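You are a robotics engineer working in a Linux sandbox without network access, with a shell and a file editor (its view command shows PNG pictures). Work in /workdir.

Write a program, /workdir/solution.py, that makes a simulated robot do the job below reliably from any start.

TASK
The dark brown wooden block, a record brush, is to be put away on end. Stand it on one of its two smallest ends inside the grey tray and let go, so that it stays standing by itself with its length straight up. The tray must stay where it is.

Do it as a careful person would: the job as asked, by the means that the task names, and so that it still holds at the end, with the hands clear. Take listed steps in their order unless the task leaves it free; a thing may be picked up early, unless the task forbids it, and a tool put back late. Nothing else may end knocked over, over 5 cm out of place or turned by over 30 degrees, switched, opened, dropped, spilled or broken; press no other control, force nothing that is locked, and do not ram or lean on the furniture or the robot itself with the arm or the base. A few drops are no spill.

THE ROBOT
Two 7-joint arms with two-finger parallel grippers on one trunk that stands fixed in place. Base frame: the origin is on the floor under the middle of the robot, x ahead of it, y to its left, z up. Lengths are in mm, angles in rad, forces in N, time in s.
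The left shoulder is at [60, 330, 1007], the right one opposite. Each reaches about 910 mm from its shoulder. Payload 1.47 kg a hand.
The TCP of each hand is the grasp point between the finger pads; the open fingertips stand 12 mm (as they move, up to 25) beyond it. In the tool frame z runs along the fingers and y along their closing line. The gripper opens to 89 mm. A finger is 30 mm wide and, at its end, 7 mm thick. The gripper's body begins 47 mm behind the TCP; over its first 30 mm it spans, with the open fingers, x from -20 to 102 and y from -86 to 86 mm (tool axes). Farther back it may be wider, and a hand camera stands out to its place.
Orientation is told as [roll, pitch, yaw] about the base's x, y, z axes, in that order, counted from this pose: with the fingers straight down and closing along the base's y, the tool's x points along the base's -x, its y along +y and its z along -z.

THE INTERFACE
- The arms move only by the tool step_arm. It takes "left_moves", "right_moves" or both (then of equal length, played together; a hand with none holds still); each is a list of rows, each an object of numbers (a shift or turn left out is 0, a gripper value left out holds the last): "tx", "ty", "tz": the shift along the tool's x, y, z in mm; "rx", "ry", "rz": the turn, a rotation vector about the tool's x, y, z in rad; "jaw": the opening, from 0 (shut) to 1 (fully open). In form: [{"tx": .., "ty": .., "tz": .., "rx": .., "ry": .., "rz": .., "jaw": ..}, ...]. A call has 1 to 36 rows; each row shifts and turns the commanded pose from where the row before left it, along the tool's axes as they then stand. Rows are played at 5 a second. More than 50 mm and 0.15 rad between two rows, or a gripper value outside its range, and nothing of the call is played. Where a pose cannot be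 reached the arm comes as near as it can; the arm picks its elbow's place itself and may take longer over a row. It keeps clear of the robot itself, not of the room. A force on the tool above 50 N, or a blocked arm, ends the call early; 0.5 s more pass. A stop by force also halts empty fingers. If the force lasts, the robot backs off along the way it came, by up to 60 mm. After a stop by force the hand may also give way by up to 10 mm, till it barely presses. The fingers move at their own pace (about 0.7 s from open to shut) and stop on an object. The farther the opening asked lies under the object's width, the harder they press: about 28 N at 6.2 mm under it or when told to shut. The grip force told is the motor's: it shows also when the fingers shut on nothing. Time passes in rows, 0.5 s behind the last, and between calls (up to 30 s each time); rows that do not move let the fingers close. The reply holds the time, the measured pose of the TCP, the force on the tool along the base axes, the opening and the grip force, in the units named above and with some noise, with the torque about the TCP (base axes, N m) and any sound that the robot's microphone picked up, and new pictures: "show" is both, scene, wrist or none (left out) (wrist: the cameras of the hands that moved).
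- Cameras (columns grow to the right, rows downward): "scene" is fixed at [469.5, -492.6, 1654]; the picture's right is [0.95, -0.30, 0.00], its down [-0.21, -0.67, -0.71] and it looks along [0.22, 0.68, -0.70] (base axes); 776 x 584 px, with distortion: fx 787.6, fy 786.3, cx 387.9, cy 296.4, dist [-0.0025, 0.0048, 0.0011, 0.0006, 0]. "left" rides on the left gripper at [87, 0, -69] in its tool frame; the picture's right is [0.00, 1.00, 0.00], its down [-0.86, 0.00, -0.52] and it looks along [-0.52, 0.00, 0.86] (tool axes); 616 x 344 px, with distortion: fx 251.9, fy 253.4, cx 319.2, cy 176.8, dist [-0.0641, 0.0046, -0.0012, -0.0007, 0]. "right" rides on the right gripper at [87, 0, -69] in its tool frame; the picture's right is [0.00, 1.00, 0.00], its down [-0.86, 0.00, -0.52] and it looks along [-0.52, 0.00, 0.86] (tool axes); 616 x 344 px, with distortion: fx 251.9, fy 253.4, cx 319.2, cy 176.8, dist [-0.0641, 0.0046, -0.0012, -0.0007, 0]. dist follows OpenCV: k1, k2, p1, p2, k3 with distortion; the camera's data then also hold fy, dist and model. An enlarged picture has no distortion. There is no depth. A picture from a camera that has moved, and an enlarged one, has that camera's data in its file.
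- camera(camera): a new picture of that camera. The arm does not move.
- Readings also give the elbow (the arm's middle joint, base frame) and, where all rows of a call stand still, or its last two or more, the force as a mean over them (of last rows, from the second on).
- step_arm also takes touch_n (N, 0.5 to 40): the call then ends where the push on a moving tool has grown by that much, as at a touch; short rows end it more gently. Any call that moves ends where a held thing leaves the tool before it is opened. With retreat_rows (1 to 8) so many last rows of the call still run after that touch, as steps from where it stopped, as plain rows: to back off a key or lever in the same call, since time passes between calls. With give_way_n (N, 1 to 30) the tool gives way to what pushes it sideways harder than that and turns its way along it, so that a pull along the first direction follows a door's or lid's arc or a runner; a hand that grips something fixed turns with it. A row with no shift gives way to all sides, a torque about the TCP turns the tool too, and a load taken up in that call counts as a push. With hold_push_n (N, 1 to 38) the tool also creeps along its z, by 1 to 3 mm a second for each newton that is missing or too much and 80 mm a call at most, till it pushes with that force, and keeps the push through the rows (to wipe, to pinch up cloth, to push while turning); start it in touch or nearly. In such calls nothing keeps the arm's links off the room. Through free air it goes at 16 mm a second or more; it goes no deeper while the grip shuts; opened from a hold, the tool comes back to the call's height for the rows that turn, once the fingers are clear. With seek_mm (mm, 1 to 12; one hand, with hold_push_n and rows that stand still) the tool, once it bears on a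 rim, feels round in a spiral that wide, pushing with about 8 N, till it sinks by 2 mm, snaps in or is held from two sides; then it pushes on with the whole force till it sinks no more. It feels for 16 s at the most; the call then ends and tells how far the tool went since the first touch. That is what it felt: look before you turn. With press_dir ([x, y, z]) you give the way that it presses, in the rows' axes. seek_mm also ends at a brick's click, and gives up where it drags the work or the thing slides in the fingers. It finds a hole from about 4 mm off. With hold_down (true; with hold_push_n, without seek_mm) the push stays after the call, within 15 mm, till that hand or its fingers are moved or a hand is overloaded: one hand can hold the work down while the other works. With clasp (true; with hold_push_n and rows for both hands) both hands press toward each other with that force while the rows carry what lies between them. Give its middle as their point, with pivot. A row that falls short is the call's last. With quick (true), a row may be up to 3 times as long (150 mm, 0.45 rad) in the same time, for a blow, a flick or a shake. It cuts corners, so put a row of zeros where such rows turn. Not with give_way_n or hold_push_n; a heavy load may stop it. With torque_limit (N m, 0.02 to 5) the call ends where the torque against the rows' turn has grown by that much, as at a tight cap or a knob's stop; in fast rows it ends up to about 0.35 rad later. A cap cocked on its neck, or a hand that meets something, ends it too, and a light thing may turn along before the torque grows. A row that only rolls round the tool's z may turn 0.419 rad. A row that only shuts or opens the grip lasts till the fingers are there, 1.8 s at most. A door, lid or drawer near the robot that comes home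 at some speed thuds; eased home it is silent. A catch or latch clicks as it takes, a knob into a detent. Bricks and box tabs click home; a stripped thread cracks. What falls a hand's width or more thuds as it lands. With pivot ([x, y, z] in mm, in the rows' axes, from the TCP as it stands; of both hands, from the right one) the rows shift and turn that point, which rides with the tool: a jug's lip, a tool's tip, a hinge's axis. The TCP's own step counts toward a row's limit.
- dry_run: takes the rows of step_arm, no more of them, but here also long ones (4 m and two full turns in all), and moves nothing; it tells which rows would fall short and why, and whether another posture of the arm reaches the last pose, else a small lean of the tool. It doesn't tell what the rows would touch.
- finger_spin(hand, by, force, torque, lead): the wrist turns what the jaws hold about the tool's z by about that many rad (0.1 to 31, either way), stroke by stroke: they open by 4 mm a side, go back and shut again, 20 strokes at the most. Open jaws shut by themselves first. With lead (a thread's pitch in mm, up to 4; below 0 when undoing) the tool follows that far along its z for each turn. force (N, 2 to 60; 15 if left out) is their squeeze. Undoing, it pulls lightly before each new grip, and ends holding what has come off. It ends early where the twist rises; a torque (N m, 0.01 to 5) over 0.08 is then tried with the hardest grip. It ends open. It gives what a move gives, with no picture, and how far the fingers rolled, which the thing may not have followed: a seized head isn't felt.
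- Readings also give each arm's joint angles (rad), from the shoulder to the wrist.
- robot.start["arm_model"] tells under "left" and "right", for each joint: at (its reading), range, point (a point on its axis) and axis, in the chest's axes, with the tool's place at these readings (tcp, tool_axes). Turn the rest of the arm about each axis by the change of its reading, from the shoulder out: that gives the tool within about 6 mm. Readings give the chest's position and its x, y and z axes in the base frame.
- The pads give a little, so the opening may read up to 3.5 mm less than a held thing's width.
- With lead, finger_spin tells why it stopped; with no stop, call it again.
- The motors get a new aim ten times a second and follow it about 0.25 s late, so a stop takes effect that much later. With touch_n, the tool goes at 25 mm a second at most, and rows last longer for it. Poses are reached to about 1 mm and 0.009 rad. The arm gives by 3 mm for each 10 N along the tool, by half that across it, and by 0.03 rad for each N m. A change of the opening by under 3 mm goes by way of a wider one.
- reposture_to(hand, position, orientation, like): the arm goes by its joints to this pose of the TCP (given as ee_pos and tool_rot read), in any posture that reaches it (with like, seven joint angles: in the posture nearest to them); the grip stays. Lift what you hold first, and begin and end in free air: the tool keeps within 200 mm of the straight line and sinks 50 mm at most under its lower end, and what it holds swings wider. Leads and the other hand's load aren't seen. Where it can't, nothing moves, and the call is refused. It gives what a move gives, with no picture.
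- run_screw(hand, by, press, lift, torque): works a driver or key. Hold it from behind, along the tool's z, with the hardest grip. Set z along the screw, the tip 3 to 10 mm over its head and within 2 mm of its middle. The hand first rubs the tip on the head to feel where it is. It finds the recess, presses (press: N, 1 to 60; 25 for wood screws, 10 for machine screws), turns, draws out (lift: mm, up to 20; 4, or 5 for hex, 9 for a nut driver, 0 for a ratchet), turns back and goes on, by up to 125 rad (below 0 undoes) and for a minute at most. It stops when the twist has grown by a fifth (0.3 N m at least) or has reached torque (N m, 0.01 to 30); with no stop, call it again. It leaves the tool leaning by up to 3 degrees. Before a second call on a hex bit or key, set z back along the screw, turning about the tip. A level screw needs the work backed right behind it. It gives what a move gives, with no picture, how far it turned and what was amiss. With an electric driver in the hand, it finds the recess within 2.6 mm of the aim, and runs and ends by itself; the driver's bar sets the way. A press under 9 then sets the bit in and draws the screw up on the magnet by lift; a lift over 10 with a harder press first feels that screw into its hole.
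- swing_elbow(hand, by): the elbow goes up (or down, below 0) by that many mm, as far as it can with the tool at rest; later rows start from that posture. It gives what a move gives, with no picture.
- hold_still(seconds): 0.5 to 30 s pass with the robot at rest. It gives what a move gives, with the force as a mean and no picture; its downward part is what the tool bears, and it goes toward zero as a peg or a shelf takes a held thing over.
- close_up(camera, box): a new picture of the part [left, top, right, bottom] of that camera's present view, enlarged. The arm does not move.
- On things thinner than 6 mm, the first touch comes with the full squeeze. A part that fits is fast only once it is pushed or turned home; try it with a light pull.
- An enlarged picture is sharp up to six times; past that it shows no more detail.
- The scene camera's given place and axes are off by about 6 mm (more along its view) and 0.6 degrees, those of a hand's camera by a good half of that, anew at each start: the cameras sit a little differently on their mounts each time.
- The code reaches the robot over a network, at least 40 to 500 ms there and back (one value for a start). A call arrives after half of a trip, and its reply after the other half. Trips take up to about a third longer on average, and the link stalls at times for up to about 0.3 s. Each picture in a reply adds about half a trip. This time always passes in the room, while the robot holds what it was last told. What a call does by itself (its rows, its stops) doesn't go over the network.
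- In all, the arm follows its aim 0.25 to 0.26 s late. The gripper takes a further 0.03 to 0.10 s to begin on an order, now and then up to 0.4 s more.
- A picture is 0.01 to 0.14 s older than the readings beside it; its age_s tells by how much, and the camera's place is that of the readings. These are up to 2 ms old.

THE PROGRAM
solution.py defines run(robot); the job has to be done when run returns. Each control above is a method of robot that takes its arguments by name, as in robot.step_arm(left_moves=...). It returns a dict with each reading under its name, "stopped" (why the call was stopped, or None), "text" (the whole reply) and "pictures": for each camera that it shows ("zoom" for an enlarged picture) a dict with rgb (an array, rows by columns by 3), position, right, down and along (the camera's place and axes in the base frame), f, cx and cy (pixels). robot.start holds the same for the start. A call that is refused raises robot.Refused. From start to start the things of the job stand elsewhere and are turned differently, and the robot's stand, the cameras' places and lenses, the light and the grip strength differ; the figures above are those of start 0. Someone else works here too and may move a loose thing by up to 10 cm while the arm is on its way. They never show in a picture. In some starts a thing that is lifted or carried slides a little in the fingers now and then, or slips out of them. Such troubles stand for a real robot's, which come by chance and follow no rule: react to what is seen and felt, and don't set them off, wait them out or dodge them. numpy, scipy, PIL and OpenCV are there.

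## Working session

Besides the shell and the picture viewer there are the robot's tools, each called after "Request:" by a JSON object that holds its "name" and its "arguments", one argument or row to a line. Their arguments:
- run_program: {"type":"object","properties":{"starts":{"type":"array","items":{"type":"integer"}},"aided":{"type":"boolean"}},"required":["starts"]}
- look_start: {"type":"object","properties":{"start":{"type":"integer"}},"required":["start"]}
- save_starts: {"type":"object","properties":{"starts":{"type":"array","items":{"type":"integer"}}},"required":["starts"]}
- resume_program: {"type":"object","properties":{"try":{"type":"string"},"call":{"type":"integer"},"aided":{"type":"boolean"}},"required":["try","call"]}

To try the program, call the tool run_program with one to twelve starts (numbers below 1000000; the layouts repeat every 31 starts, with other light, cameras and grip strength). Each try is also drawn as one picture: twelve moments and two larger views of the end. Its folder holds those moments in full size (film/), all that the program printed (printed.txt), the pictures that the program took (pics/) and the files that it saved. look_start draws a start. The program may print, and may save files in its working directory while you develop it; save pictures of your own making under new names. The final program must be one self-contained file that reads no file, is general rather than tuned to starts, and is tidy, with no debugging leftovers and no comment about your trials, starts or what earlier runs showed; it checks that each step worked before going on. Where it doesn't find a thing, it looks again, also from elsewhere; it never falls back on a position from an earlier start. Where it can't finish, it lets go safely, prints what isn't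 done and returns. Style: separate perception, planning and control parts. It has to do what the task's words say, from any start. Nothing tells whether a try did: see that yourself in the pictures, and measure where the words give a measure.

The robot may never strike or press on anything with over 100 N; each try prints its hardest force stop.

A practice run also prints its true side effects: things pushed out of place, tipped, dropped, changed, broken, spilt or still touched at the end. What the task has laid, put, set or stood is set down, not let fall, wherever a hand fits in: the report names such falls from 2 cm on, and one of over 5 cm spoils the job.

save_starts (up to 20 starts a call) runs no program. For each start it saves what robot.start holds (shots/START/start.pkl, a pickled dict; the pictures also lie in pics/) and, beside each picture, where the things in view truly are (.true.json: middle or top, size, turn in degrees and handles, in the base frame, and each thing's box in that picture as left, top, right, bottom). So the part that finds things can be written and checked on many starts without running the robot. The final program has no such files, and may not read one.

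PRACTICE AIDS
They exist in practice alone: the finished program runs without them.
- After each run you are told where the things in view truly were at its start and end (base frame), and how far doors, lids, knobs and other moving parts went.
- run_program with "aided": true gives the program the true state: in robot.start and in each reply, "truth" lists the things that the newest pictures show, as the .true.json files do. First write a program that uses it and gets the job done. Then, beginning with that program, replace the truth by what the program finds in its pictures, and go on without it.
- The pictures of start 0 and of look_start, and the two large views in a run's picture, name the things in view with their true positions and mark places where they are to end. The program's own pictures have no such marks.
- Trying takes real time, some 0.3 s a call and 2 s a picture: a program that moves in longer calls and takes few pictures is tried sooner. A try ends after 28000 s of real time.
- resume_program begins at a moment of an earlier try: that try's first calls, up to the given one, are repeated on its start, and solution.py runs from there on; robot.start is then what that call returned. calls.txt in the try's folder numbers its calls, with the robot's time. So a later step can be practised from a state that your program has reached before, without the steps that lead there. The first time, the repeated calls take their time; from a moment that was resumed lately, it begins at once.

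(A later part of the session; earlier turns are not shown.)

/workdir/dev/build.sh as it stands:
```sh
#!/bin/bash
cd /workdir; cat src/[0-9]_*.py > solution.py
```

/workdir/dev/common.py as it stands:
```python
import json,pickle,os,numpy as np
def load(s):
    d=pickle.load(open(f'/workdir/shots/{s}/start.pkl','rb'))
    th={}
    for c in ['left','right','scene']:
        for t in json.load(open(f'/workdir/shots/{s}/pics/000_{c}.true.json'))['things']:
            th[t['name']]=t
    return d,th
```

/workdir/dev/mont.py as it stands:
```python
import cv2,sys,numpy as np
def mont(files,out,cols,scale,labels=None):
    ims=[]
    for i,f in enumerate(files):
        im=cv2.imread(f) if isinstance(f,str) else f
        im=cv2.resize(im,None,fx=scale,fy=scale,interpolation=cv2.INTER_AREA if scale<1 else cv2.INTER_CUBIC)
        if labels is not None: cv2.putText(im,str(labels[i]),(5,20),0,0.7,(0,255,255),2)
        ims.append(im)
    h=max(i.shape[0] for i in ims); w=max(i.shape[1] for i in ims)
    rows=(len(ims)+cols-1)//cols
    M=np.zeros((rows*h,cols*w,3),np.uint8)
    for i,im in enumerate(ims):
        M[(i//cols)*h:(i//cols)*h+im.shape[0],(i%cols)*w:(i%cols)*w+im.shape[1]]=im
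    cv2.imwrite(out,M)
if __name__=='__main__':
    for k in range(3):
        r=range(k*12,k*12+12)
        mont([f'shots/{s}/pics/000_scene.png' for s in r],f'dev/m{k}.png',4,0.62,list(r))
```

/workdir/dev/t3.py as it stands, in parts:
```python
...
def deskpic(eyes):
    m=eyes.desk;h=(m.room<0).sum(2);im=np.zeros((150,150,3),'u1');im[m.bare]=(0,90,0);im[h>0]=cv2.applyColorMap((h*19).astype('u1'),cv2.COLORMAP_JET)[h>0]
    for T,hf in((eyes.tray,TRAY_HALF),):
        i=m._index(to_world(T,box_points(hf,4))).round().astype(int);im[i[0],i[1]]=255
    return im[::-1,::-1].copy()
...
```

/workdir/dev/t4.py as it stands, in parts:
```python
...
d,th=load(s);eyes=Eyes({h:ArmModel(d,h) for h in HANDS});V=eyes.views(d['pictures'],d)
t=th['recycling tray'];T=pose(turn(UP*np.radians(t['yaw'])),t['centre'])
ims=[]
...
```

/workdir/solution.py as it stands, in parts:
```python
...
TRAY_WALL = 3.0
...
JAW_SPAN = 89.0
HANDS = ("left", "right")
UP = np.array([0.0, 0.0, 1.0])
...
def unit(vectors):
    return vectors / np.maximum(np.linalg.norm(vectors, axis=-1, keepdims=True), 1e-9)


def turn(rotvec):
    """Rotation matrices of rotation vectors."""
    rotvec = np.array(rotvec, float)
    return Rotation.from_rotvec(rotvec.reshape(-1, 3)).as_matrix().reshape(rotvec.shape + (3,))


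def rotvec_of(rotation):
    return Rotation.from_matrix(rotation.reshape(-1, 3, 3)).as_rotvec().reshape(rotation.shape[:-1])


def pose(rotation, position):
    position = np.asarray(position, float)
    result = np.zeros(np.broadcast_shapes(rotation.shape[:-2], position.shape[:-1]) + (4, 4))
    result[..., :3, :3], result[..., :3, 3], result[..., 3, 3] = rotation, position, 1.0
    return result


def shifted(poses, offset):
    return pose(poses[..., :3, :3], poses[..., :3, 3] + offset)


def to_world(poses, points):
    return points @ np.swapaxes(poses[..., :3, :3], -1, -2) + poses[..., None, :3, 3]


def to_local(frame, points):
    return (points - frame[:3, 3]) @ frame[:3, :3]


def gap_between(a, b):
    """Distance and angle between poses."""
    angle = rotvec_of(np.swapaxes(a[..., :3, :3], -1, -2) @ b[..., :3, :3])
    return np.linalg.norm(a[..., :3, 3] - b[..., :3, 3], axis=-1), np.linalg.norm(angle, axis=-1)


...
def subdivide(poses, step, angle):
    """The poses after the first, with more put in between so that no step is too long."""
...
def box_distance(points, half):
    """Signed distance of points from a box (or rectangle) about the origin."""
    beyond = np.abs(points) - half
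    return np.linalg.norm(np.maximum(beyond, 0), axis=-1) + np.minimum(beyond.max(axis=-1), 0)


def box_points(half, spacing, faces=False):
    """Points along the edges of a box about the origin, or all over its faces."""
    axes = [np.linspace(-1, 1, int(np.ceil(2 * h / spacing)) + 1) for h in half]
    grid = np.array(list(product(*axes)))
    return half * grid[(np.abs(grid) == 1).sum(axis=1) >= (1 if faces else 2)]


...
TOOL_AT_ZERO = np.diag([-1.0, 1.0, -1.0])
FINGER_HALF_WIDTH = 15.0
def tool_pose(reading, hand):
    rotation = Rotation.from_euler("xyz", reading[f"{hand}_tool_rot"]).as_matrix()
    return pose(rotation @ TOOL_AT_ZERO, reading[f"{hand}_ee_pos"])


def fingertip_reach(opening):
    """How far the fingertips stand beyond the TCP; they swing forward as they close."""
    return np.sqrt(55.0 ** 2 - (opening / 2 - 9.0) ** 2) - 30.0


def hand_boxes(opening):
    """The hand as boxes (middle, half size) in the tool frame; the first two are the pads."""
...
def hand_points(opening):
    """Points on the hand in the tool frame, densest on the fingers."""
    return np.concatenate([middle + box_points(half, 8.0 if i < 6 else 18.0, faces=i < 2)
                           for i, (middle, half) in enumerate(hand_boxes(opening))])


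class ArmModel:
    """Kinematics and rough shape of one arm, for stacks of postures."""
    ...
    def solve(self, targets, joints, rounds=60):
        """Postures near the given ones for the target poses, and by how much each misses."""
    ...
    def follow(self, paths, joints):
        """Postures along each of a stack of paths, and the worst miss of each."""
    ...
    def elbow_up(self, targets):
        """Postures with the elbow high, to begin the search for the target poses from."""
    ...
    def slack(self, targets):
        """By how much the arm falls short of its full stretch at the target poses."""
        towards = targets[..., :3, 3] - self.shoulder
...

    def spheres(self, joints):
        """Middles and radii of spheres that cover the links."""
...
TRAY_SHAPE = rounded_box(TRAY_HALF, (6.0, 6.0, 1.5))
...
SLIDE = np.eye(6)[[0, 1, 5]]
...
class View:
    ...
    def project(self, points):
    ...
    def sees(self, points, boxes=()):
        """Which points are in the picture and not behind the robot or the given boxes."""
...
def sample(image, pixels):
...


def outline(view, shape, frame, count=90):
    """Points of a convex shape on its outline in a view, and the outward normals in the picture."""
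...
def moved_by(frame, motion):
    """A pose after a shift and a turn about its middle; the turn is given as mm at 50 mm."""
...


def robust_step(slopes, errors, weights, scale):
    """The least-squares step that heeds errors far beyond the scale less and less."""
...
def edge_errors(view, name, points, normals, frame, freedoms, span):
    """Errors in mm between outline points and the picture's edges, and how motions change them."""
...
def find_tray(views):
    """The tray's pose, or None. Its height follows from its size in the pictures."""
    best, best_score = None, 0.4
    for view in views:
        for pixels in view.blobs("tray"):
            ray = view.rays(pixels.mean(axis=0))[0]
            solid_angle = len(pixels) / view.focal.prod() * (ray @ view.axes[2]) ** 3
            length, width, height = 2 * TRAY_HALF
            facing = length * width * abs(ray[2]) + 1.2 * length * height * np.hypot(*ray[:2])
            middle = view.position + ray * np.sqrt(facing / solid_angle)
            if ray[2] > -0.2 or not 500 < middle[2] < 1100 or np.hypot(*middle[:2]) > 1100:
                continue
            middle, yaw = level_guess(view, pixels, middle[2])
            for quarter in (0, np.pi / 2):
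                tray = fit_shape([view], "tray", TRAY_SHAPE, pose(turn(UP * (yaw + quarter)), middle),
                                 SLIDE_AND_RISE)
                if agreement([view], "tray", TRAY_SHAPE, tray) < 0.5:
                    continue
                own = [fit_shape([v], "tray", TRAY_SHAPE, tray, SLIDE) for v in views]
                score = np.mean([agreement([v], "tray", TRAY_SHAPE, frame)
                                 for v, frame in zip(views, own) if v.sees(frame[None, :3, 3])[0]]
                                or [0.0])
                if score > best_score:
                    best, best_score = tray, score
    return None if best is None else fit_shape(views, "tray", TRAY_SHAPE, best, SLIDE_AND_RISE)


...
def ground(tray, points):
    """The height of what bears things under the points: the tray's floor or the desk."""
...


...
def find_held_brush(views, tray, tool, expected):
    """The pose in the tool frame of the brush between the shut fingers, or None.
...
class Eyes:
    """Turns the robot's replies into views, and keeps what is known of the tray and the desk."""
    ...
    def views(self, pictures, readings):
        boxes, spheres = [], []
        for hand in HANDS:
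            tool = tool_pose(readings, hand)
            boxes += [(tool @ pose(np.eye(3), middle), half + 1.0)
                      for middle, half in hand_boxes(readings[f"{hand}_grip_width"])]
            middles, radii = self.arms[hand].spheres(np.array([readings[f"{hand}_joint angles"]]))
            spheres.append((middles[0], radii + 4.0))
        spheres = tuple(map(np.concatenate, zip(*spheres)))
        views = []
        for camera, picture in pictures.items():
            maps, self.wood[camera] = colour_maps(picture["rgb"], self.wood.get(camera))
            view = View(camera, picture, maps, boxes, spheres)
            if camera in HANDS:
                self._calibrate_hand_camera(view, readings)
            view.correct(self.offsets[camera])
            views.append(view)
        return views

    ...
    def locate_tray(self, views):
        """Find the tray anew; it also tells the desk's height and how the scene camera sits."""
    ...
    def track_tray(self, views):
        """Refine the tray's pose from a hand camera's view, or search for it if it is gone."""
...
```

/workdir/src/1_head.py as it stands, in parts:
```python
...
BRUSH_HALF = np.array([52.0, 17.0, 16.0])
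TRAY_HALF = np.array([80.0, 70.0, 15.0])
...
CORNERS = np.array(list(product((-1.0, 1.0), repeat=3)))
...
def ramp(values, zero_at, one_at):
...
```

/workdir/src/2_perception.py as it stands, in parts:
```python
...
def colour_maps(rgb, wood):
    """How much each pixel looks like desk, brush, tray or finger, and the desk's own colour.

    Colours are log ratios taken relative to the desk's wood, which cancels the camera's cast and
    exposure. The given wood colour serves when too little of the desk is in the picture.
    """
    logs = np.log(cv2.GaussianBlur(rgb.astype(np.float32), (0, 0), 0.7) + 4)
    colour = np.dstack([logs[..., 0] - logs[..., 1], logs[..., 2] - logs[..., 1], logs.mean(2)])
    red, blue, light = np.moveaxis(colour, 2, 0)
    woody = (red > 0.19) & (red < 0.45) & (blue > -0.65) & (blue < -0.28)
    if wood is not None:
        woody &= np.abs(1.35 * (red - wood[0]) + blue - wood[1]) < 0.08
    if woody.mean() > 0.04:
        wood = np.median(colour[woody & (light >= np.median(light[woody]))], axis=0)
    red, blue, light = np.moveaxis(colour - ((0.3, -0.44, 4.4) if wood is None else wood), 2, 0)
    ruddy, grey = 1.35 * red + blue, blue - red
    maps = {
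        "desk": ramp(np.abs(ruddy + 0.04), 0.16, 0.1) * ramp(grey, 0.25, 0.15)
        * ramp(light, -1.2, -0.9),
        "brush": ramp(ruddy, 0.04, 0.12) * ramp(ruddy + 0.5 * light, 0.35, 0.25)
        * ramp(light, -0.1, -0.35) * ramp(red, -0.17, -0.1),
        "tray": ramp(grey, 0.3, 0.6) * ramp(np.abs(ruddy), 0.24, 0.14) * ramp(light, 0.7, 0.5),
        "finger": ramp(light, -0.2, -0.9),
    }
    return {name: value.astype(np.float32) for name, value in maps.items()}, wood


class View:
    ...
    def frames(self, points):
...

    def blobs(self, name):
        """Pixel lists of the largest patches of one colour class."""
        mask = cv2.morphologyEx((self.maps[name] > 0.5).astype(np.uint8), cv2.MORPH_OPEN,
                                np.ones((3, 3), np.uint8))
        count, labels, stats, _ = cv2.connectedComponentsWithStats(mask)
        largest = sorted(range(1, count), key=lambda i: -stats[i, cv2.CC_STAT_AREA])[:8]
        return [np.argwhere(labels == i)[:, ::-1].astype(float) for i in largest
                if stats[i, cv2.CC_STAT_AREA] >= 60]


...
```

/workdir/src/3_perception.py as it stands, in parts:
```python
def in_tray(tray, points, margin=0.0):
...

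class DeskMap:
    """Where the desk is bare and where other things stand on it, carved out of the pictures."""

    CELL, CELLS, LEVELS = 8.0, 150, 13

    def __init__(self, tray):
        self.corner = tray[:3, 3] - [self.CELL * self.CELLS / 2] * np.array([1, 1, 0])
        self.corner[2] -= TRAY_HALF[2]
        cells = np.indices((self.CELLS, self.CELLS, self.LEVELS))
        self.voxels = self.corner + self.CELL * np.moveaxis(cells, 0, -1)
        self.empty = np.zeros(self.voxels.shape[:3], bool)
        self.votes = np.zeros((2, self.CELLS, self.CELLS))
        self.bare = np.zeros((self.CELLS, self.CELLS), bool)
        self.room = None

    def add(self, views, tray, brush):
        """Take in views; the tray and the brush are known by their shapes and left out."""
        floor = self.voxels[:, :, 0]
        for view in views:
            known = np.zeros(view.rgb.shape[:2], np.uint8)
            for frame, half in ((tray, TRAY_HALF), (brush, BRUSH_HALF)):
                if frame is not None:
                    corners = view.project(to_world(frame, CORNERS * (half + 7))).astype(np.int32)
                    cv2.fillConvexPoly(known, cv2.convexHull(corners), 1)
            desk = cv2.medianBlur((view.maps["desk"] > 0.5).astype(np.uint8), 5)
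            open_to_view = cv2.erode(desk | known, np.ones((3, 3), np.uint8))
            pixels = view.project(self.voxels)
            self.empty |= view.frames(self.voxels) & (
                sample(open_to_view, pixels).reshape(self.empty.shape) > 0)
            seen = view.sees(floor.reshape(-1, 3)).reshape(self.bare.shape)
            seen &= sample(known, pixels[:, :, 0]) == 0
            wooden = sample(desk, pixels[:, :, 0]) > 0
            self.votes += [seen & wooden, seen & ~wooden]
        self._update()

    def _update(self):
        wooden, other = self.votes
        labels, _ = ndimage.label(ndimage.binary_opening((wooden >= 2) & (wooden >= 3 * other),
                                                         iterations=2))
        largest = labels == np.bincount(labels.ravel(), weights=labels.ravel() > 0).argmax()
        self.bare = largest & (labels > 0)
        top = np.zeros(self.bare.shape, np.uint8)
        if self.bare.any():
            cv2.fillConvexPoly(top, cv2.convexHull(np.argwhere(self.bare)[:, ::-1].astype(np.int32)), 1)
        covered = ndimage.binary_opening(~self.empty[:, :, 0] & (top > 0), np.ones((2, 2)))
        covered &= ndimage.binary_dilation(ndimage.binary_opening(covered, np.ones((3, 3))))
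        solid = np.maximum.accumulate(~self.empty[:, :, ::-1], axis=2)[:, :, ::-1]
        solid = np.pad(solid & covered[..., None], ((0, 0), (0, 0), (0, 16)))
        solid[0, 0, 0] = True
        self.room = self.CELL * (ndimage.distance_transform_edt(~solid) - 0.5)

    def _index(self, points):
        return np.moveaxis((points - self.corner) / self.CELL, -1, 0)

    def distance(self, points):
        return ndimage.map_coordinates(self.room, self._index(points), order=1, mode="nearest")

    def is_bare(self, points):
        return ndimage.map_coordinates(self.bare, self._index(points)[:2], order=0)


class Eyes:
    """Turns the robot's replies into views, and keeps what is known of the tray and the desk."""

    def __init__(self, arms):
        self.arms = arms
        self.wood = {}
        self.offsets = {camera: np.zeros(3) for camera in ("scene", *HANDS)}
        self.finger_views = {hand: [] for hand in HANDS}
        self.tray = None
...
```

View /workdir/dev/m5.png

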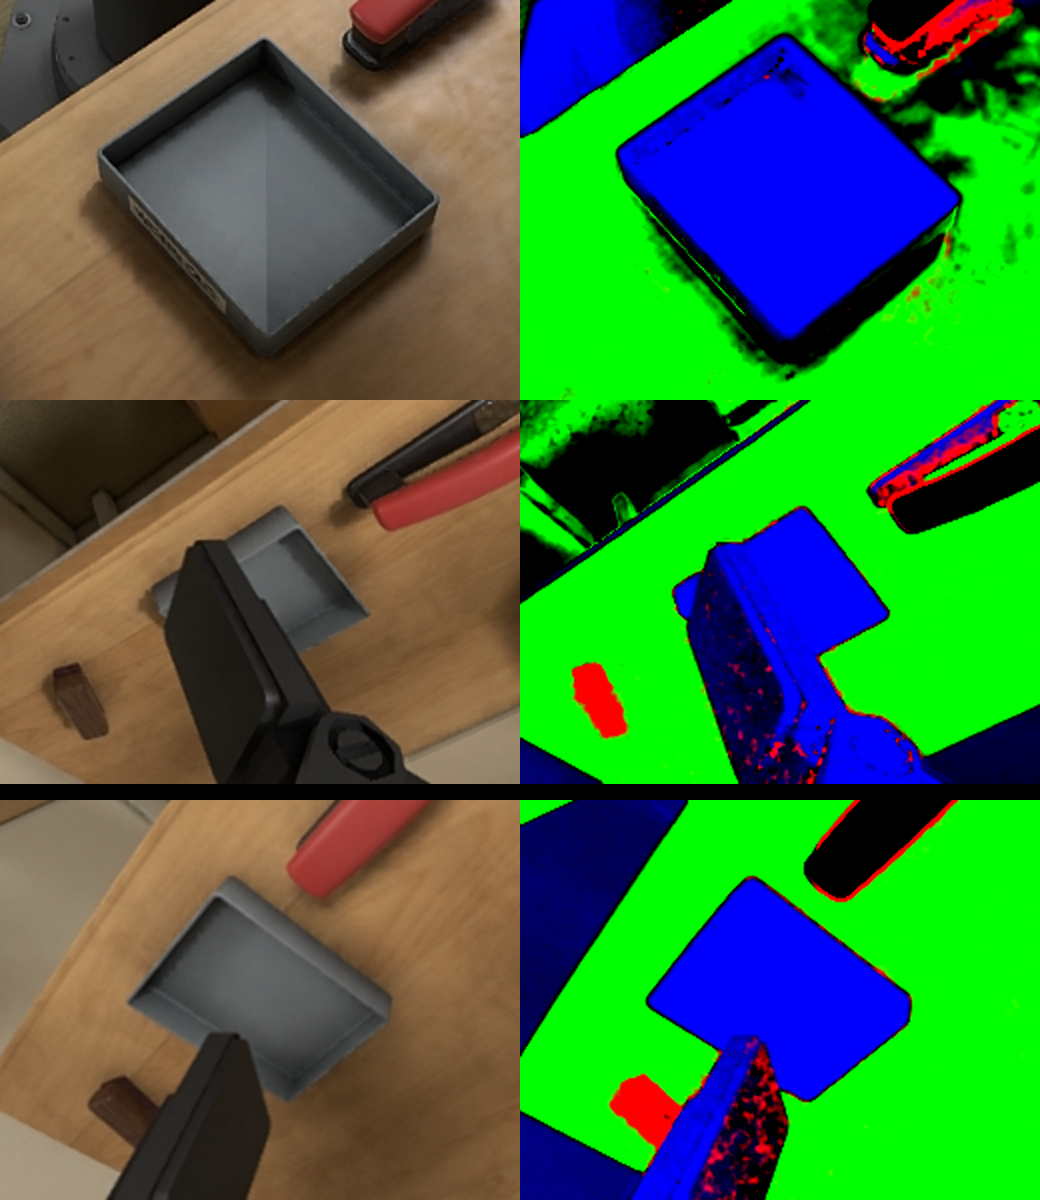

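```bash
cd /workdir/dev && cat > t5.py <<'E'
import sys;sys.path.insert(0,'/workdir')
from solution import *
from common import load
np.set_printoptions(precision=2,suppress=True,linewidth=200)
W=[];S=[]
for s in range(40):
    d,th=load(s);eyes=Eyes({h:ArmModel(d,h) for h in HANDS});V=eyes.views(d['pictures'],d)
    t=th['recycling tray'];T0=pose(turn(UP*np.radians(t['yaw'])),t['centre'])
    for v in V:
        if v.camera!='scene': continue
        # align by far rim edges only
        T=T0
        for span in (16,10,6,4,3):
            p,n=outline(v,TRAY_SHAPE,T);k=(p[:,2]>10)&v.sees(to_world(T,p))
            if k.sum()<8: break
            a,e=edge_errors(v,'tray',p[k],n[k],T,SLIDE[:2],span);T=moved_by(T,robust_step(a,e,np.ones(len(e)),span/3)@SLIDE[:2])
        logs=np.log(cv2.GaussianBlur(v.rgb,(0,0),0.7)+4)
        c=np.dstack([logs[...,0]-logs[...,1],logs[...,2]-logs[...,1],logs.mean(2)])-eyes.wood['scene']
        f=np.dstack([1.35*c[...,0]+c[...,1],c[...,1]-c[...,0],c[...,2]]).astype('f4')
        p,n=outline(v,TRAY_SHAPE,T);k=(p[:,2]<-10)&v.sees(to_world(T,p))
        px=v.project(to_world(T,p[k]))
        w=sample(f,px-4*n[k])[:,0];o=sample(f,px+4*n[k])[:,0]
        W.append(w);S.append(o)
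        print(s,T[:2,3]-T0[:2,3],'wall',np.percentile(w[:,1],[15,50,85]),np.median(w[:,[0,2]],0),'out',np.percentile(o[:,1],[15,50,85]),np.median(o[:,[0,2]],0))
W=np.concatenate(W);S=np.concatenate(S)
im=np.full((600,900,3),255,'u1')
for A,col in((W,(255,0,0)),(S,(0,140,255))):
    for r,g,l in A: cv2.circle(im,(int((g+.4)*600),int(-l*250+100)),2,col,-1)
for g in np.arange(-.2,1.1,.2): cv2.line(im,(int((g+.4)*600),0),(int((g+.4)*600),600),(200,200,200));cv2.putText(im,'%.1f'%g,(int((g+.4)*600),15),0,.5,(0,0,0))
for l in np.arange(0,-2.1,-.5): cv2.line(im,(0,int(-l*250+100)),(900,int(-l*250+100)),(200,200,200));cv2.putText(im,'%.1f'%l,(0,int(-l*250+100)),0,.5,(0,0,0))
cv2.imwrite('m5.png',im)
E
python3 t5.py
```

```text
0 [-10.14   4.38] wall [0.36 0.54 0.6 ] [ 0.03 -0.69] out [-0.29 -0.03  0.06] [-0.02 -0.49]
1 [7.52 1.71] wall [0.05 0.13 0.29] [-0.02 -1.19] out [-0.47 -0.32 -0.15] [-0.03 -1.37]
2 [6.01 9.11] wall [0.61 0.65 0.69] [ 0.01 -0.75] out [-0.01  0.02  0.05] [-0.01 -0.49]
3 [ 4.58 -2.75] wall [0.58 0.6  0.63] [ 0.03 -0.95] out [-0.23 -0.08  0.  ] [-0.01 -1.  ]
4 [-0.94 -6.94] wall [0.14 0.21 0.28] [-0.03 -1.12] out [-0.36 -0.23 -0.13] [-0.03 -1.12]
5 [-8.48  5.95] wall [0.1  0.19 0.24] [-0.07 -1.19] out [-0.41 -0.31 -0.19] [-0.09 -1.54]
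6 [-2.41 -4.96] wall [0.41 0.64 0.68] [ 0.02 -0.69] out [-0.18  0.01  0.04] [-0.01 -0.54]
7 [-12.71 -12.98] wall [0.58 0.64 0.66] [ 0.03 -0.79] out [-0.17 -0.04 -0.  ] [-0.02 -0.63]
8 [-1.99 19.47] wall [0.53 0.58 0.64] [ 0.06 -0.81] out [-0.09 -0.05  0.  ] [ 0.   -0.55]
9 [5.88 6.7 ] wall [0.21 0.25 0.29] [-0.03 -0.96] out [-0.42 -0.33 -0.17] [-0.08 -1.17]
10 [-4.37 -5.29] wall [0.12 0.15 0.18] [-0.04 -1.09] out [-0.34 -0.31 -0.22] [-0.08 -1.2 ]
11 [ 2.38 -0.94] wall [0.56 0.64 0.66] [ 0.02 -0.82] out [-0.06 -0.01  0.02] [-0.03 -0.64]
12 [  3.43 -14.78] wall [0.38 0.51 0.6 ] [ 0.05 -0.73] out [-0.22 -0.01  0.05] [ 0.01 -0.47]
13 [-12.2    1.71] wall [0.37 0.45 0.49] [ 0.06 -0.51] out [0.   0.02 0.06] [ 0.01 -0.21]
14 [-9.12  0.82] wall [0.18 0.24 0.32] [-0.03 -1.1 ] out [-0.39 -0.27 -0.1 ] [-0.07 -1.1 ]
15 [ -3.8  -14.44] wall [0.46 0.54 0.58] [ 0.04 -0.6 ] out [-0.48 -0.09 -0.03] [ 0.   -0.77]
16 [ 4.79 -5.38] wall [0.15 0.2  0.48] [-0.02 -0.87] out [-0.2  -0.14 -0.04] [-0.03 -0.84]
17 [3.7  7.35] wall [0.32 0.39 0.54] [-0.01 -0.85] out [-0.49 -0.43 -0.2 ] [-0.09 -1.62]
18 [-2.35  7.22] wall [0.34 0.49 0.61] [ 0.03 -0.79] out [-0.25 -0.04  0.02] [-0.02 -0.71]
19 [-0.47 13.64] wall [0.6  0.64 0.67] [ 0.01 -0.69] out [-0.17 -0.02  0.05] [-0.02 -0.68]
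20 [-9.01 -6.16] wall [0.34 0.65 0.67] [ 0.03 -0.76] out [-0.21 -0.02  0.04] [-0.   -0.65]
21 [  0.69 -12.84] wall [0.57 0.65 0.67] [ 0.01 -0.51] out [-0.27  0.01  0.08] [-0.02 -0.7 ]
22 [-6.99 -9.89] wall [0.33 0.48 0.6 ] [ 0.02 -0.67] out [-0.28 -0.03  0.08] [-0.   -0.51]
23 [ 6.64 -2.13] wall [0.08 0.13 0.49] [-0.01 -1.02] out [-0.34 -0.25 -0.12] [-0.03 -1.13]
24 [11.29  7.31] wall [0.12 0.21 0.28] [-0.03 -1.02] out [-0.34 -0.29 -0.16] [-0.05 -1.2 ]
25 [ 23.02 -17.46] wall [0.6  0.65 0.67] [ 0.02 -0.54] out [-0.05 -0.02  0.02] [-0.01 -0.65]
26 [-5.08  0.18] wall [0.33 0.53 0.59] [ 0.04 -0.95] out [-0.24 -0.04  0.03] [ 0.01 -0.76]
27 [ 6.43 -2.11] wall [0.39 0.5  0.64] [ 0.02 -0.53] out [-0.25 -0.01  0.09] [-0.01 -0.54]
28 [9.15 8.77] wall [0.06 0.18 0.21] [-0.01 -1.02] out [-0.38 -0.22 -0.15] [-0.03 -1.07]
29 [-2.48  7.12] wall [0.14 0.19 0.37] [-0.   -1.09] out [-0.24 -0.17 -0.08] [ 0.   -0.96]
30 [ 14.02 -10.38] wall [0.09 0.15 0.27] [ 0.01 -1.05] out [-0.31 -0.19 -0.09] [-0.   -1.02]
31 [-2.63  9.8 ] wall [0.59 0.75 0.76] [-0.02 -0.3 ] out [-0.11  0.12  0.15] [-0.03 -0.28]
32 [ -5.3  -11.31] wall [0.29 0.53 0.61] [ 0.04 -1.01] out [-0.15 -0.    0.04] [ 0.01 -0.59]
33 [-1.29  5.04] wall [0.4  0.6  0.66] [ 0.02 -0.72] out [-0.21 -0.    0.04] [-0.01 -0.62]
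34 [ 9.08 -5.17] wall [0.55 0.57 0.6 ] [ 0.03 -0.97] out [-0.18 -0.08  0.01] [-0.02 -0.98]
35 [ 4.59 -2.73] wall [0.24 0.59 0.63] [ 0.   -0.87] out [-0.2  -0.04  0.01] [-0.04 -0.64]
36 [-3.2 -9.5] wall [0.33 0.49 0.61] [ 0.02 -0.75] out [-0.21 -0.03  0.02] [-0.01 -0.76]
37 [-6.31  3.67] wall [0.53 0.6  0.62] [ 0.03 -0.78] out [-0.02  0.01  0.05] [-0.01 -0.5 ]
38 [ 3.82 -8.77] wall [0.58 0.62 0.66] [ 0.04 -0.87] out [-0.1  -0.05 -0.02] [-0.03 -0.85]
39 [-1.66 -2.71] wall [0.12 0.18 0.38] [-0.05 -0.88] out [-0.35 -0.26 -0.13] [-0.06 -0.98]
```

View /workdir/dev/m5.png

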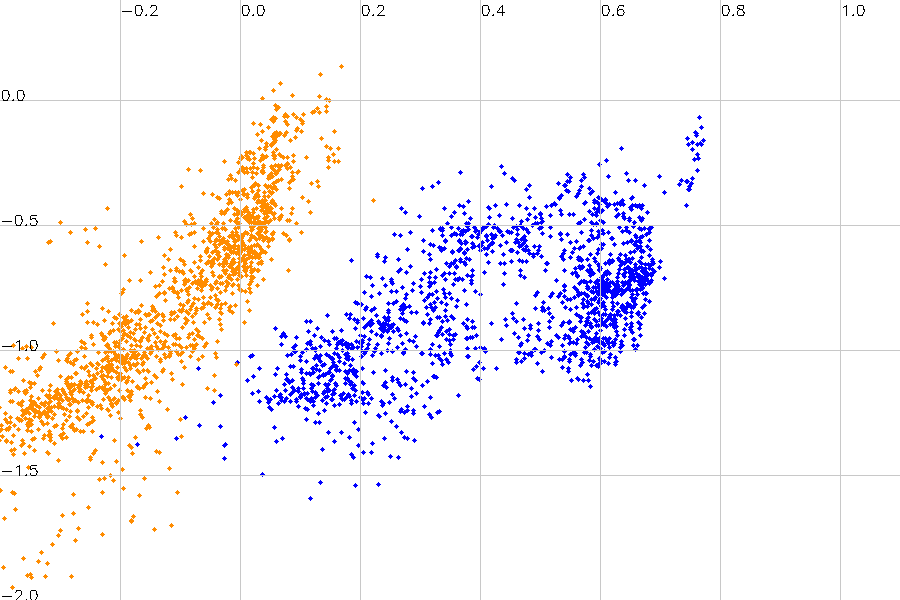

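```bash
cd /workdir && python3 - <<'E'
import re
p='src/2_perception.py';s=open(p).read()
a=s.index("    ruddy, grey = 1.35");b=s.index("    return {name: value")
s=s[:a]+'''    ruddy, grey = 1.35 * red + blue, blue - red - 0.35 * light
    brush = (ramp(ruddy, 0.04, 0.12) * ramp(ruddy + 0.5 * light, 0.35, 0.25)
             * ramp(light, -0.1, -0.35) * ramp(red, -0.17, -0.1))
    maps = {
        "desk": ramp(np.abs(ruddy + 0.04), 0.16, 0.1) * ramp(grey, 0.32, 0.24)
        * ramp(light, -1.5, -1.2),
        "brush": brush,
        "tray": ramp(grey, 0.28, 0.52) * ramp(np.abs(ruddy), 0.24, 0.14) * ramp(light, 0.7, 0.5)
        * (1 - brush),
        "finger": ramp(light, -0.2, -0.9),
    }
'''+s[b:]
a=s.index("    def blobs(self");b=s.index("        count, labels, stats")
s=s[:a]+'''    def silhouettes(self, boxes):
        """A mask of the pixels that the boxes (pose, half size) cover."""
        mask = np.zeros(self.rgb.shape[:2], np.uint8)
        for frame, half in boxes:
            corners = to_world(frame, CORNERS * half)
            if ((corners - self.position) @ self.axes[2]).min() > 5:
                cv2.fillConvexPoly(mask, cv2.convexHull(self.project(corners).astype(np.int32)), 1)
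        return mask

    def blobs(self, name):
        """Pixel lists of the largest patches of one colour class, the robot's hands left out."""
        mask = (self.maps[name] > 0.5) & (self.silhouettes(self.boxes) == 0)
        mask = cv2.morphologyEx(mask.astype(np.uint8), cv2.MORPH_OPEN, np.ones((5, 5), np.uint8))
'''+s[b:]
s=s.replace("np.ones((5, 5), np.uint8))\n        count","np.ones((3, 3), np.uint8))\n        count")
open(p,'w').write(s)

p='src/3_perception.py';s=open(p).read()
a=s.index("class DeskMap");b=s.index("class Eyes")
s=s[:a]+'''class DeskMap:
    """The desk's top and the other things that stand on it, carved out of the pictures.

    Space counts as empty where some picture shows desk, tray or brush behind it.
    """

    CELL, CELLS, LEVELS = 8.0, 150, 13

    def __init__(self, tray):
        self.corner = tray[:3, 3] - [*[self.CELL * self.CELLS / 2] * 2, TRAY_HALF[2]]
        cells = np.indices((self.CELLS, self.CELLS, self.LEVELS))
        self.voxels = self.corner + self.CELL * np.moveaxis(cells, 0, -1)
        self.empty = np.zeros(self.voxels.shape[:3], bool)
        self.votes = np.zeros((2, self.CELLS, self.CELLS))
        self.inland = self.room = None

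    def add(self, views, tray, brush):
        floor = self.voxels[:, :, 0]
        things = [(frame, half + 7) for frame, half in ((tray, TRAY_HALF), (brush, BRUSH_HALF))
                  if frame is not None]
        for view in views:
            known = view.silhouettes(things)
            desk = cv2.medianBlur((view.maps["desk"] > 0.5).astype(np.uint8), 5)
            clear = cv2.erode(desk | known, np.ones((3, 3), np.uint8))
            pixels = view.project(self.voxels)
            self.empty |= view.frames(self.voxels) & (sample(clear, pixels).reshape(self.empty.shape) > 0)
            seen = view.sees(floor.reshape(-1, 3)).reshape(floor.shape[:2])
            seen &= sample(known, pixels[:, :, 0]) == 0
            wooden = sample(desk, pixels[:, :, 0]) > 0
            self.votes += [seen & wooden, seen & ~wooden]
        top = self._top(in_tray(tray, floor))
        self.inland = self.CELL * ndimage.distance_transform_edt(top)
        covered = ndimage.binary_opening(top & ~self.empty[:, :, 0], np.ones((2, 2)))
        covered &= ndimage.binary_dilation(ndimage.binary_opening(covered, np.ones((3, 3))))
        solid = np.maximum.accumulate(~self.empty[:, :, ::-1], axis=2)[:, :, ::-1]
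        solid = np.pad(solid & covered[..., None], ((0, 0), (0, 0), (0, 16)))
        solid[0, 0, 0] = True
        self.room = self.CELL * (ndimage.distance_transform_edt(~solid) - 0.5)

    def _top(self, under_tray):
        """The convex outline of the wood that hangs together with the tray's place."""
        wooden, other = self.votes
        likely = self.empty[:, :, 0] & (wooden >= 3 * other)
        labels, _ = ndimage.label(ndimage.binary_opening(likely, iterations=2) | under_tray)
        sure = ndimage.binary_opening(likely & (wooden >= 2), iterations=2) | under_tray
        sure &= labels == labels[under_tray].max()
        hull = cv2.convexHull(np.argwhere(sure)[:, ::-1].astype(np.int32))
        return cv2.fillConvexPoly(np.zeros(sure.shape, np.uint8), hull, 1) > 0

    def _index(self, points):
        return np.moveaxis((points - self.corner) / self.CELL, -1, 0)

    def distance(self, points):
        """How far the points are from the other things."""
        return ndimage.map_coordinates(self.room, self._index(points), order=1, mode="nearest")

    def edge_distance(self, points):
        """How far inside the known part of the desk the points are."""
        return ndimage.map_coordinates(self.inland, self._index(points)[:2], order=1)


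'''+s[b:]
open(p,'w').write(s)
p='dev/t3.py';s=open(p).read()
s=s.replace("im[m.bare]=(0,90,0)","im[m.inland>0]=(0,60,0);im[(m.inland>0)&m.empty[:,:,0]]=(0,110,0)")
open(p,'w').write(s)
E
dev/build.sh; cd dev; python3 t3.py 0 40
```

```text
0 [  0.2  -1.2 -11.   -0.8] [ -1.6  -2.  -11.    1.8] 0.58 0.0 4.4
16 [ 6.7  1.1 -7.2 -0.1] [ 8.5  1.7 -7.2  0.3] 0.78 0.0 3.2
18 [ 1.7 -2.3 -9.  -0.5] [ 4.5 -2.6 -9.  -2.5] 0.82 0.0 3.4
19 [-10.    3.1   5.7  -1. ] [-10.8   1.5   5.7   2.2] 0.72 0.0 4.1
25 [-0.2  0.5 -7.5 -0.2] [ 5.4 -0.3 -7.5 -0.4] 0.68 0.0 3.8
26 [-5.6 -0.3 -0.   0.2] [-8.5 -0.8 -0.  -1.9] 0.85 0.0 4.1
39 [-1.7 -1.4  2.3 -0.3] [-1.6 -1.7  2.3  0. ] 0.49 0.0 6.5
[-0.2 -1.  -2.9 -0.2] [2.8 1.6 3.2 0.3] [-0.4 -1.  -2.9 -0.1] [3.7 1.4 3.2 1.3] 6.541168451309204
```

View /workdir/dev/m4.png

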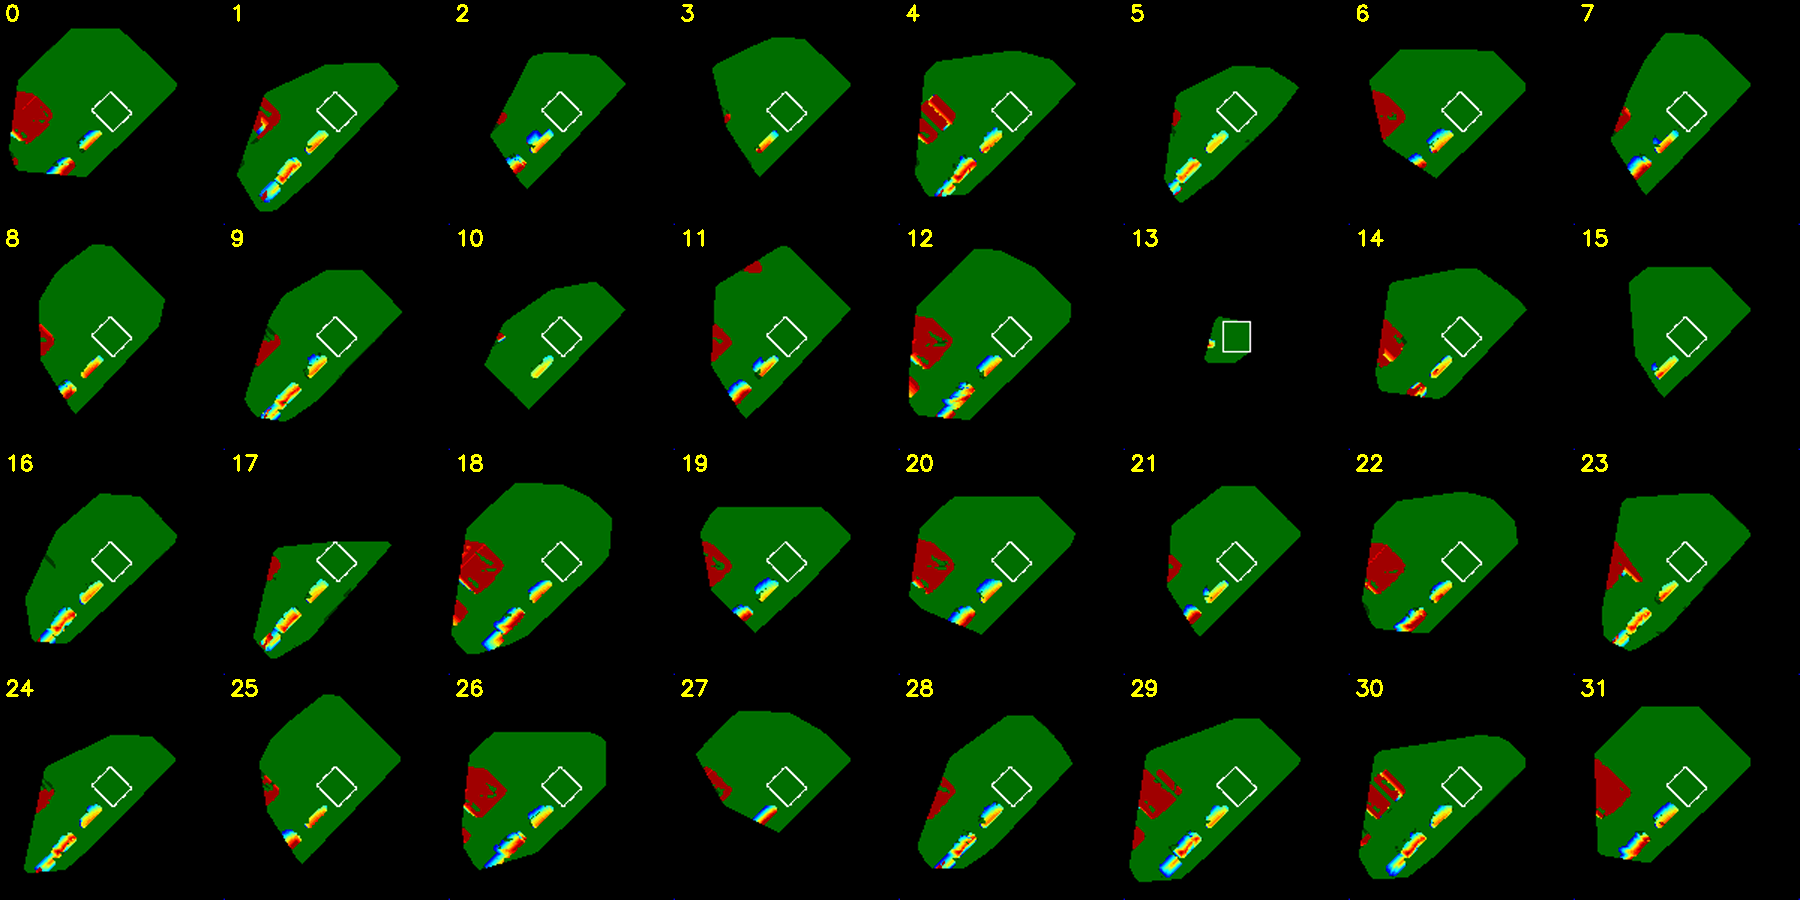

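```bash
cd /workdir && cat > src/4_planning.py <<'E'
# =============================================================================================
# Planning
# =============================================================================================

HOVER = 45.0
CARRY_HEIGHT = 2 * TRAY_HALF[2] + 17.0
FLOOR_GAP = 4.0
HOLDING = 2 * BRUSH_HALF[1]
RELEASED = 70.0
BRUSH_POINTS = box_points(BRUSH_HALF, 6.0)
LEVEL_TOOL = np.array([[0.0, 0.0, 1.0], [0.0, -1.0, 0.0], [1.0, 0.0, 0.0]])
UPRIGHT = -np.eye(3)[::-1]


@dataclass
class Grasp:
    hand: str
    tool: np.ndarray
    opening: float
    hold: np.ndarray
    joints: np.ndarray


@dataclass
class Carry:
    """Tool poses that bring the held brush over its goal, and the tool's pose down at the goal."""
    path: np.ndarray
    goal: np.ndarray


def tight(gap, ample, least):
    """A cost that grows as a gap shrinks below the ample, and is infinite below the least."""
    return np.where(gap < least, np.inf, 4.0 * ramp(gap, ample, least) ** 2)


def headed(heading):
    return turn(np.multiply.outer(heading, UP))


def slanted(heading, slant):
    """Tool rotations with the fingers along a heading, slanted down, and the camera on top."""
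    return headed(heading) @ turn(np.multiply.outer(slant, [0.0, 1.0, 0.0])) @ LEVEL_TOOL


def bearing(origin, points):
    return np.arctan2(points[..., 1] - origin[1], points[..., 0] - origin[0])


def tray_gap(tray, points):
    """Signed distance of points from the tray's walls."""
    local = to_local(tray, points)
    aside = np.abs(box_distance(local[..., :2], TRAY_HALF[:2] - TRAY_WALL / 2)) - TRAY_WALL / 2
    above = local[..., 2] - TRAY_HALF[2]
    outside = np.hypot(np.maximum(aside, 0), np.maximum(above, 0))
    return outside + np.minimum(np.maximum(aside, above), 0)


def hand_gaps(gap, tools, openings):
    """For each tool pose with its opening, the least gap that any point of the hand leaves."""
    gaps = np.empty(len(tools))
    for opening in np.unique(openings):
        for part in np.array_split(np.flatnonzero(openings == opening), len(tools) // 1000 + 1):
            gaps[part] = gap(to_world(tools[part], hand_points(opening))).min(axis=1)
    return gaps


def pad_contact(hold):
    """The area of a pad that lies on the held brush."""
    middle, half = hand_boxes(HOLDING)[0]
    spots = middle + half * np.array(list(product(np.linspace(-1, 1, 15), [0], np.linspace(-1, 1, 15))))
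    touching = box_distance(to_local(hold, spots)[:, ::2], BRUSH_HALF[::2]) < 0
    return 4 * half[0] * half[2] * touching.mean()


def turning_path(start, end, long_way):
    """Poses from start to end that swing the fingers over and roll about them, either way round."""
    shares = np.linspace(0, 1, 19)[:, None]
    normal = np.cross(start[:3, 2], end[:3, 2])
    swing = unit(normal) * np.arctan2(np.linalg.norm(normal), start[:3, 2] @ end[:3, 2])
    roll = rotvec_of((turn(swing) @ start[:3, :3]).T @ end[:3, :3])[2]
    roll -= long_way * np.copysign(2 * np.pi, roll)
    rotations = turn(shares * swing) @ start[:3, :3] @ turn(shares * roll * UP)
    return pose(rotations, start[:3, 3] + shares * (end[:3, 3] - start[:3, 3])), abs(roll)


class Pinches:
    """The ways to pinch the brush, in a frame with x from the held end along it and z up.

    Each table gives the values of one choice and what they cost. The slant is that of the fingers
    against the brush's length, the skew their angle to it seen from above, the depth how far from
    the end they hold, and the rise how much higher than they could.
    """

    SLANTS = {38: 0.0, 32: 0.15, 45: 0.2, 27: 0.5, 55: 1.3, 70: 1.6, 88: 1.8}
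    SKEWS = {skew: (skew / 32) ** 2 for skew in range(-48, 49, 6)}
    DEPTHS = {22: 0.0, 14: 0.3, 30: 0.3, 6: 0.9, -2: 1.7, 50: 1.8}
    RISES = {0: 0.0, 6: 0.4, 12: 1.1}
    OPENINGS = {JAW_SPAN: 0.0, 72: 0.03, 60: 0.06, 52: 0.09, 46: 0.12}

    def __init__(self):
        tables = (self.SLANTS, self.SKEWS, self.DEPTHS, self.RISES, self.OPENINGS)
        costs = np.array(list(product(*(table.values() for table in tables)))).sum(axis=1)
        slant, skew, depth, rise, openings = np.array(list(product(*tables)), float).T
        slant, skew, side = np.radians(slant), np.radians(skew), np.copysign(1, skew)
        height = FINGER_HALF_WIDTH * np.cos(slant) + fingertip_reach(HOLDING) * np.sin(slant)
        height += FLOOR_GAP + rise - BRUSH_HALF[2]
        front = fingertip_reach(openings) * np.cos(slant) + FINGER_HALF_WIDTH * np.sin(slant)
        span = HOLDING / np.cos(skew) + (depth + front) * np.abs(np.tan(skew))
        corner = np.outer(side, [0, BRUSH_HALF[1], 0]) - [BRUSH_HALF[0], 0, 0]
        from_corner = np.einsum("nij,jn->ni", headed(skew), [depth, -side * span / 2, height])
        tools = pose(slanted(skew, slant), corner + from_corner)
        square = pose(slanted(0 * skew, slant), np.c_[depth - BRUSH_HALF[0], 0 * depth, height])
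        fits = span < openings
        gaps = np.zeros(len(tools))
        gaps[fits] = hand_gaps(lambda points: box_distance(points, BRUSH_HALF), tools[fits],
                               openings[fits])
        costs += tight(gaps, 11.0, 2.0)
        keep = np.isfinite(costs)
        self.tools, self.holds = tools[keep], np.linalg.inv(square[keep])
        self.skews, self.openings, self.costs = skew[keep], openings[keep], costs[keep]


class Planner:
    """Chooses grasps and ways within reach and clear of everything that the eyes know of."""

    def __init__(self, arms, eyes):
        self.arms, self.eyes, self.pinches = arms, eyes, Pinches()
        self.failed = []

    @property
    def desk_height(self):
        return self.eyes.tray[2, 3] - TRAY_HALF[2]

    def room(self, points):
        """How far the points are from the tray's walls and the other things on the desk."""
        return np.minimum(tray_gap(self.eyes.tray, points), self.eyes.desk.distance(points) - 4.0)

    def _room_over_ground(self, points):
        over = points[..., 2] - ground(self.eyes.tray, points)
        return np.minimum(self.room(points), 6.0 * over)

    def _reach_cost(self, hand, tools):
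        return tight(self.arms[hand].slack(tools), 45.0, 3.0)

    def _posture_cost(self, hand, joints):
        """The cost of postures for links near things and for joints near their limits."""
        arm = self.arms[hand]
        middles, radii = arm.spheres(joints.reshape(-1, 7))
        gap = np.minimum(self.room(middles), middles[..., 2] - self.desk_height) - radii
        spare = np.minimum(joints - arm.low, arm.high - joints).min(axis=-1)
        return tight(gap.min(axis=1).reshape(spare.shape), 30.0, 0.0) + tight(spare, 0.3, 0.07)

    def lookout(self, hand, point, rotation=None):
        """A tool pose from which the hand's camera has the point in view, and a posture for it."""
        arm = self.arms[hand]
        heading = bearing(arm.shoulder, point)
        if rotation is None:
            rotation = slanted(heading, np.radians(42))
        position = np.r_[point[:2] - 120.0 * headed(heading)[:2, 0], self.desk_height + 190.0]
        tools = pose(rotation, position - np.outer(np.arange(0, 400, 20.0), headed(heading)[:, 0]))
        tool = tools[np.argmax(arm.slack(tools) > 50.0), None]
        return tool[0], arm.solve(tool, arm.elbow_up(tool))[0][0]

    def can_glide(self, grasp, tool, joints, brush):
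        """Whether the hand can go straight from where it is to above the grasp, and on down."""
        hover = shifted(grasp.tool, HOVER * UP)
        path = subdivide([tool, hover], 15.0, 0.15)
        points = to_world(path, hand_points(grasp.opening))
        gap = np.minimum(self.room(points), box_distance(to_local(brush, points), BRUSH_HALF))
        path = np.concatenate([path, grasp.tool[None]])
        postures, miss = self.arms[grasp.hand].follow(path[None], joints)
        planned = self._posture_cost(grasp.hand, grasp.joints[None])[0]
        return (gap.min() > 4.0 and miss[0] < 2.0 and gap_between(tool, hover)[1] < 0.7
                and self._posture_cost(grasp.hand, postures).max() < planned + 2.0)

    def grasp(self, brush, hands, working, tool):
        """The best grasp of the brush, or None; one that the working hand is near is preferred."""
        best, best_cost = None, np.inf
        for hand, frame in product(hands, self._pinch_frames(brush)):
            tools = frame @ self.pinches.tools
            costs = self.pinches.costs + self._reach_cost(hand, tools)
            costs[(self.pinches.skews != 0) & (frame[2, 2] < 0.7)] = np.inf
            costs[tools[:, 2, 2] > -0.3] = np.inf
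            distance, angle = gap_between(shifted(tools, HOVER * UP), tool)
            change = 0.5 * ramp(angle, 0.03, 0.4) + 0.3 * ramp(distance, 3.0, 15.0)
            costs += change if hand == working else 1.2
            for failed in self.failed:
                distance, angle = gap_between(tools, failed)
                costs += 1.5 * ramp(distance + 50.0 * angle, 20.0, 4.0)
            order = np.argsort(costs)
            for batch in np.array_split(order, len(order) // 150):
                batch = batch[costs[batch] < best_cost]
                if len(batch):
                    cost, grasp = self._best_pinch(hand, frame, batch, costs[batch], best_cost)
                    if cost < best_cost:
                        best, best_cost = grasp, cost
        return best

    @staticmethod
    def _pinch_frames(brush):
        """The brush's frames for either end and each side, as far as they suit its attitude."""
        frames = [brush @ pose(headed(end) @ turn([side * np.pi / 2, 0, 0]), np.zeros(3))
                  for end, side in product((0, np.pi), range(4))]
        return [frame for frame in frames if frame[2, 2] > 0.6 or frame[2, 0] < -0.8]

    def _best_pinch(self, hand, frame, batch, costs, bound):
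        arm, tools = self.arms[hand], frame @ self.pinches.tools[batch]
        openings, holds = self.pinches.openings[batch], self.pinches.holds[batch]
        gaps = np.minimum(hand_gaps(self._room_over_ground, tools, openings),
                          hand_gaps(self._room_over_ground, tools, np.full(len(tools), HOLDING)))
        before, after = to_world(frame, BRUSH_POINTS), to_world(tools @ holds, BRUSH_POINTS)
        swept = np.minimum(self.room(after), self.room((before + after) / 2)).min(axis=1)
        present = self.room(before).min()
        costs = costs + tight(gaps, 12.0, 1.5) + tight(swept - min(present, 11.0), 0.0, -8.0)
        costs[swept < min(present - 1.0, 2.0)] = np.inf
        top = np.argsort(costs)[:16]
        top = top[costs[top] < bound]
        if not len(top):
            return np.inf, None
        joints, miss = arm.solve(tools[top], arm.elbow_up(tools[top]))
        costs = np.where(miss < 1.5, costs[top] + self._posture_cost(hand, joints), np.inf)
        i = costs.argmin()
        return costs[i], Grasp(hand, tools[top[i]], openings[top[i]], holds[top[i]], joints[i])

    def ways_to_stand(self, hand, tool, joints, hold):
        """Carries that end with the held brush upright in the tray, best first."""
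        tray = self.eyes.tray
        outward = bearing(self.arms[hand].shoulder, tray[:3, 3])
        aside, nearer = np.array(list(product(np.radians(np.arange(-70, 71, 10)), (0, 12, 24)))).T
        spots = tray[:3, 3] - np.outer(nearer, headed(outward)[:, 0])
        spots[:, 2] = ground(tray, spots) + BRUSH_HALF[0]
        goals = pose(headed(outward + aside) @ UPRIGHT, spots)
        heights = {CARRY_HEIGHT: 0.0, CARRY_HEIGHT + 30.0: 2.5, CARRY_HEIGHT + 65.0: 4.0}
        return self._carries(hand, tool, joints, hold, goals, 0.3 * aside ** 2 + nearer / 40, heights)

    def ways_to_lay(self, hand, tool, joints, hold):
        """Carries that end with the held brush lying where it is easy to grip, best first."""
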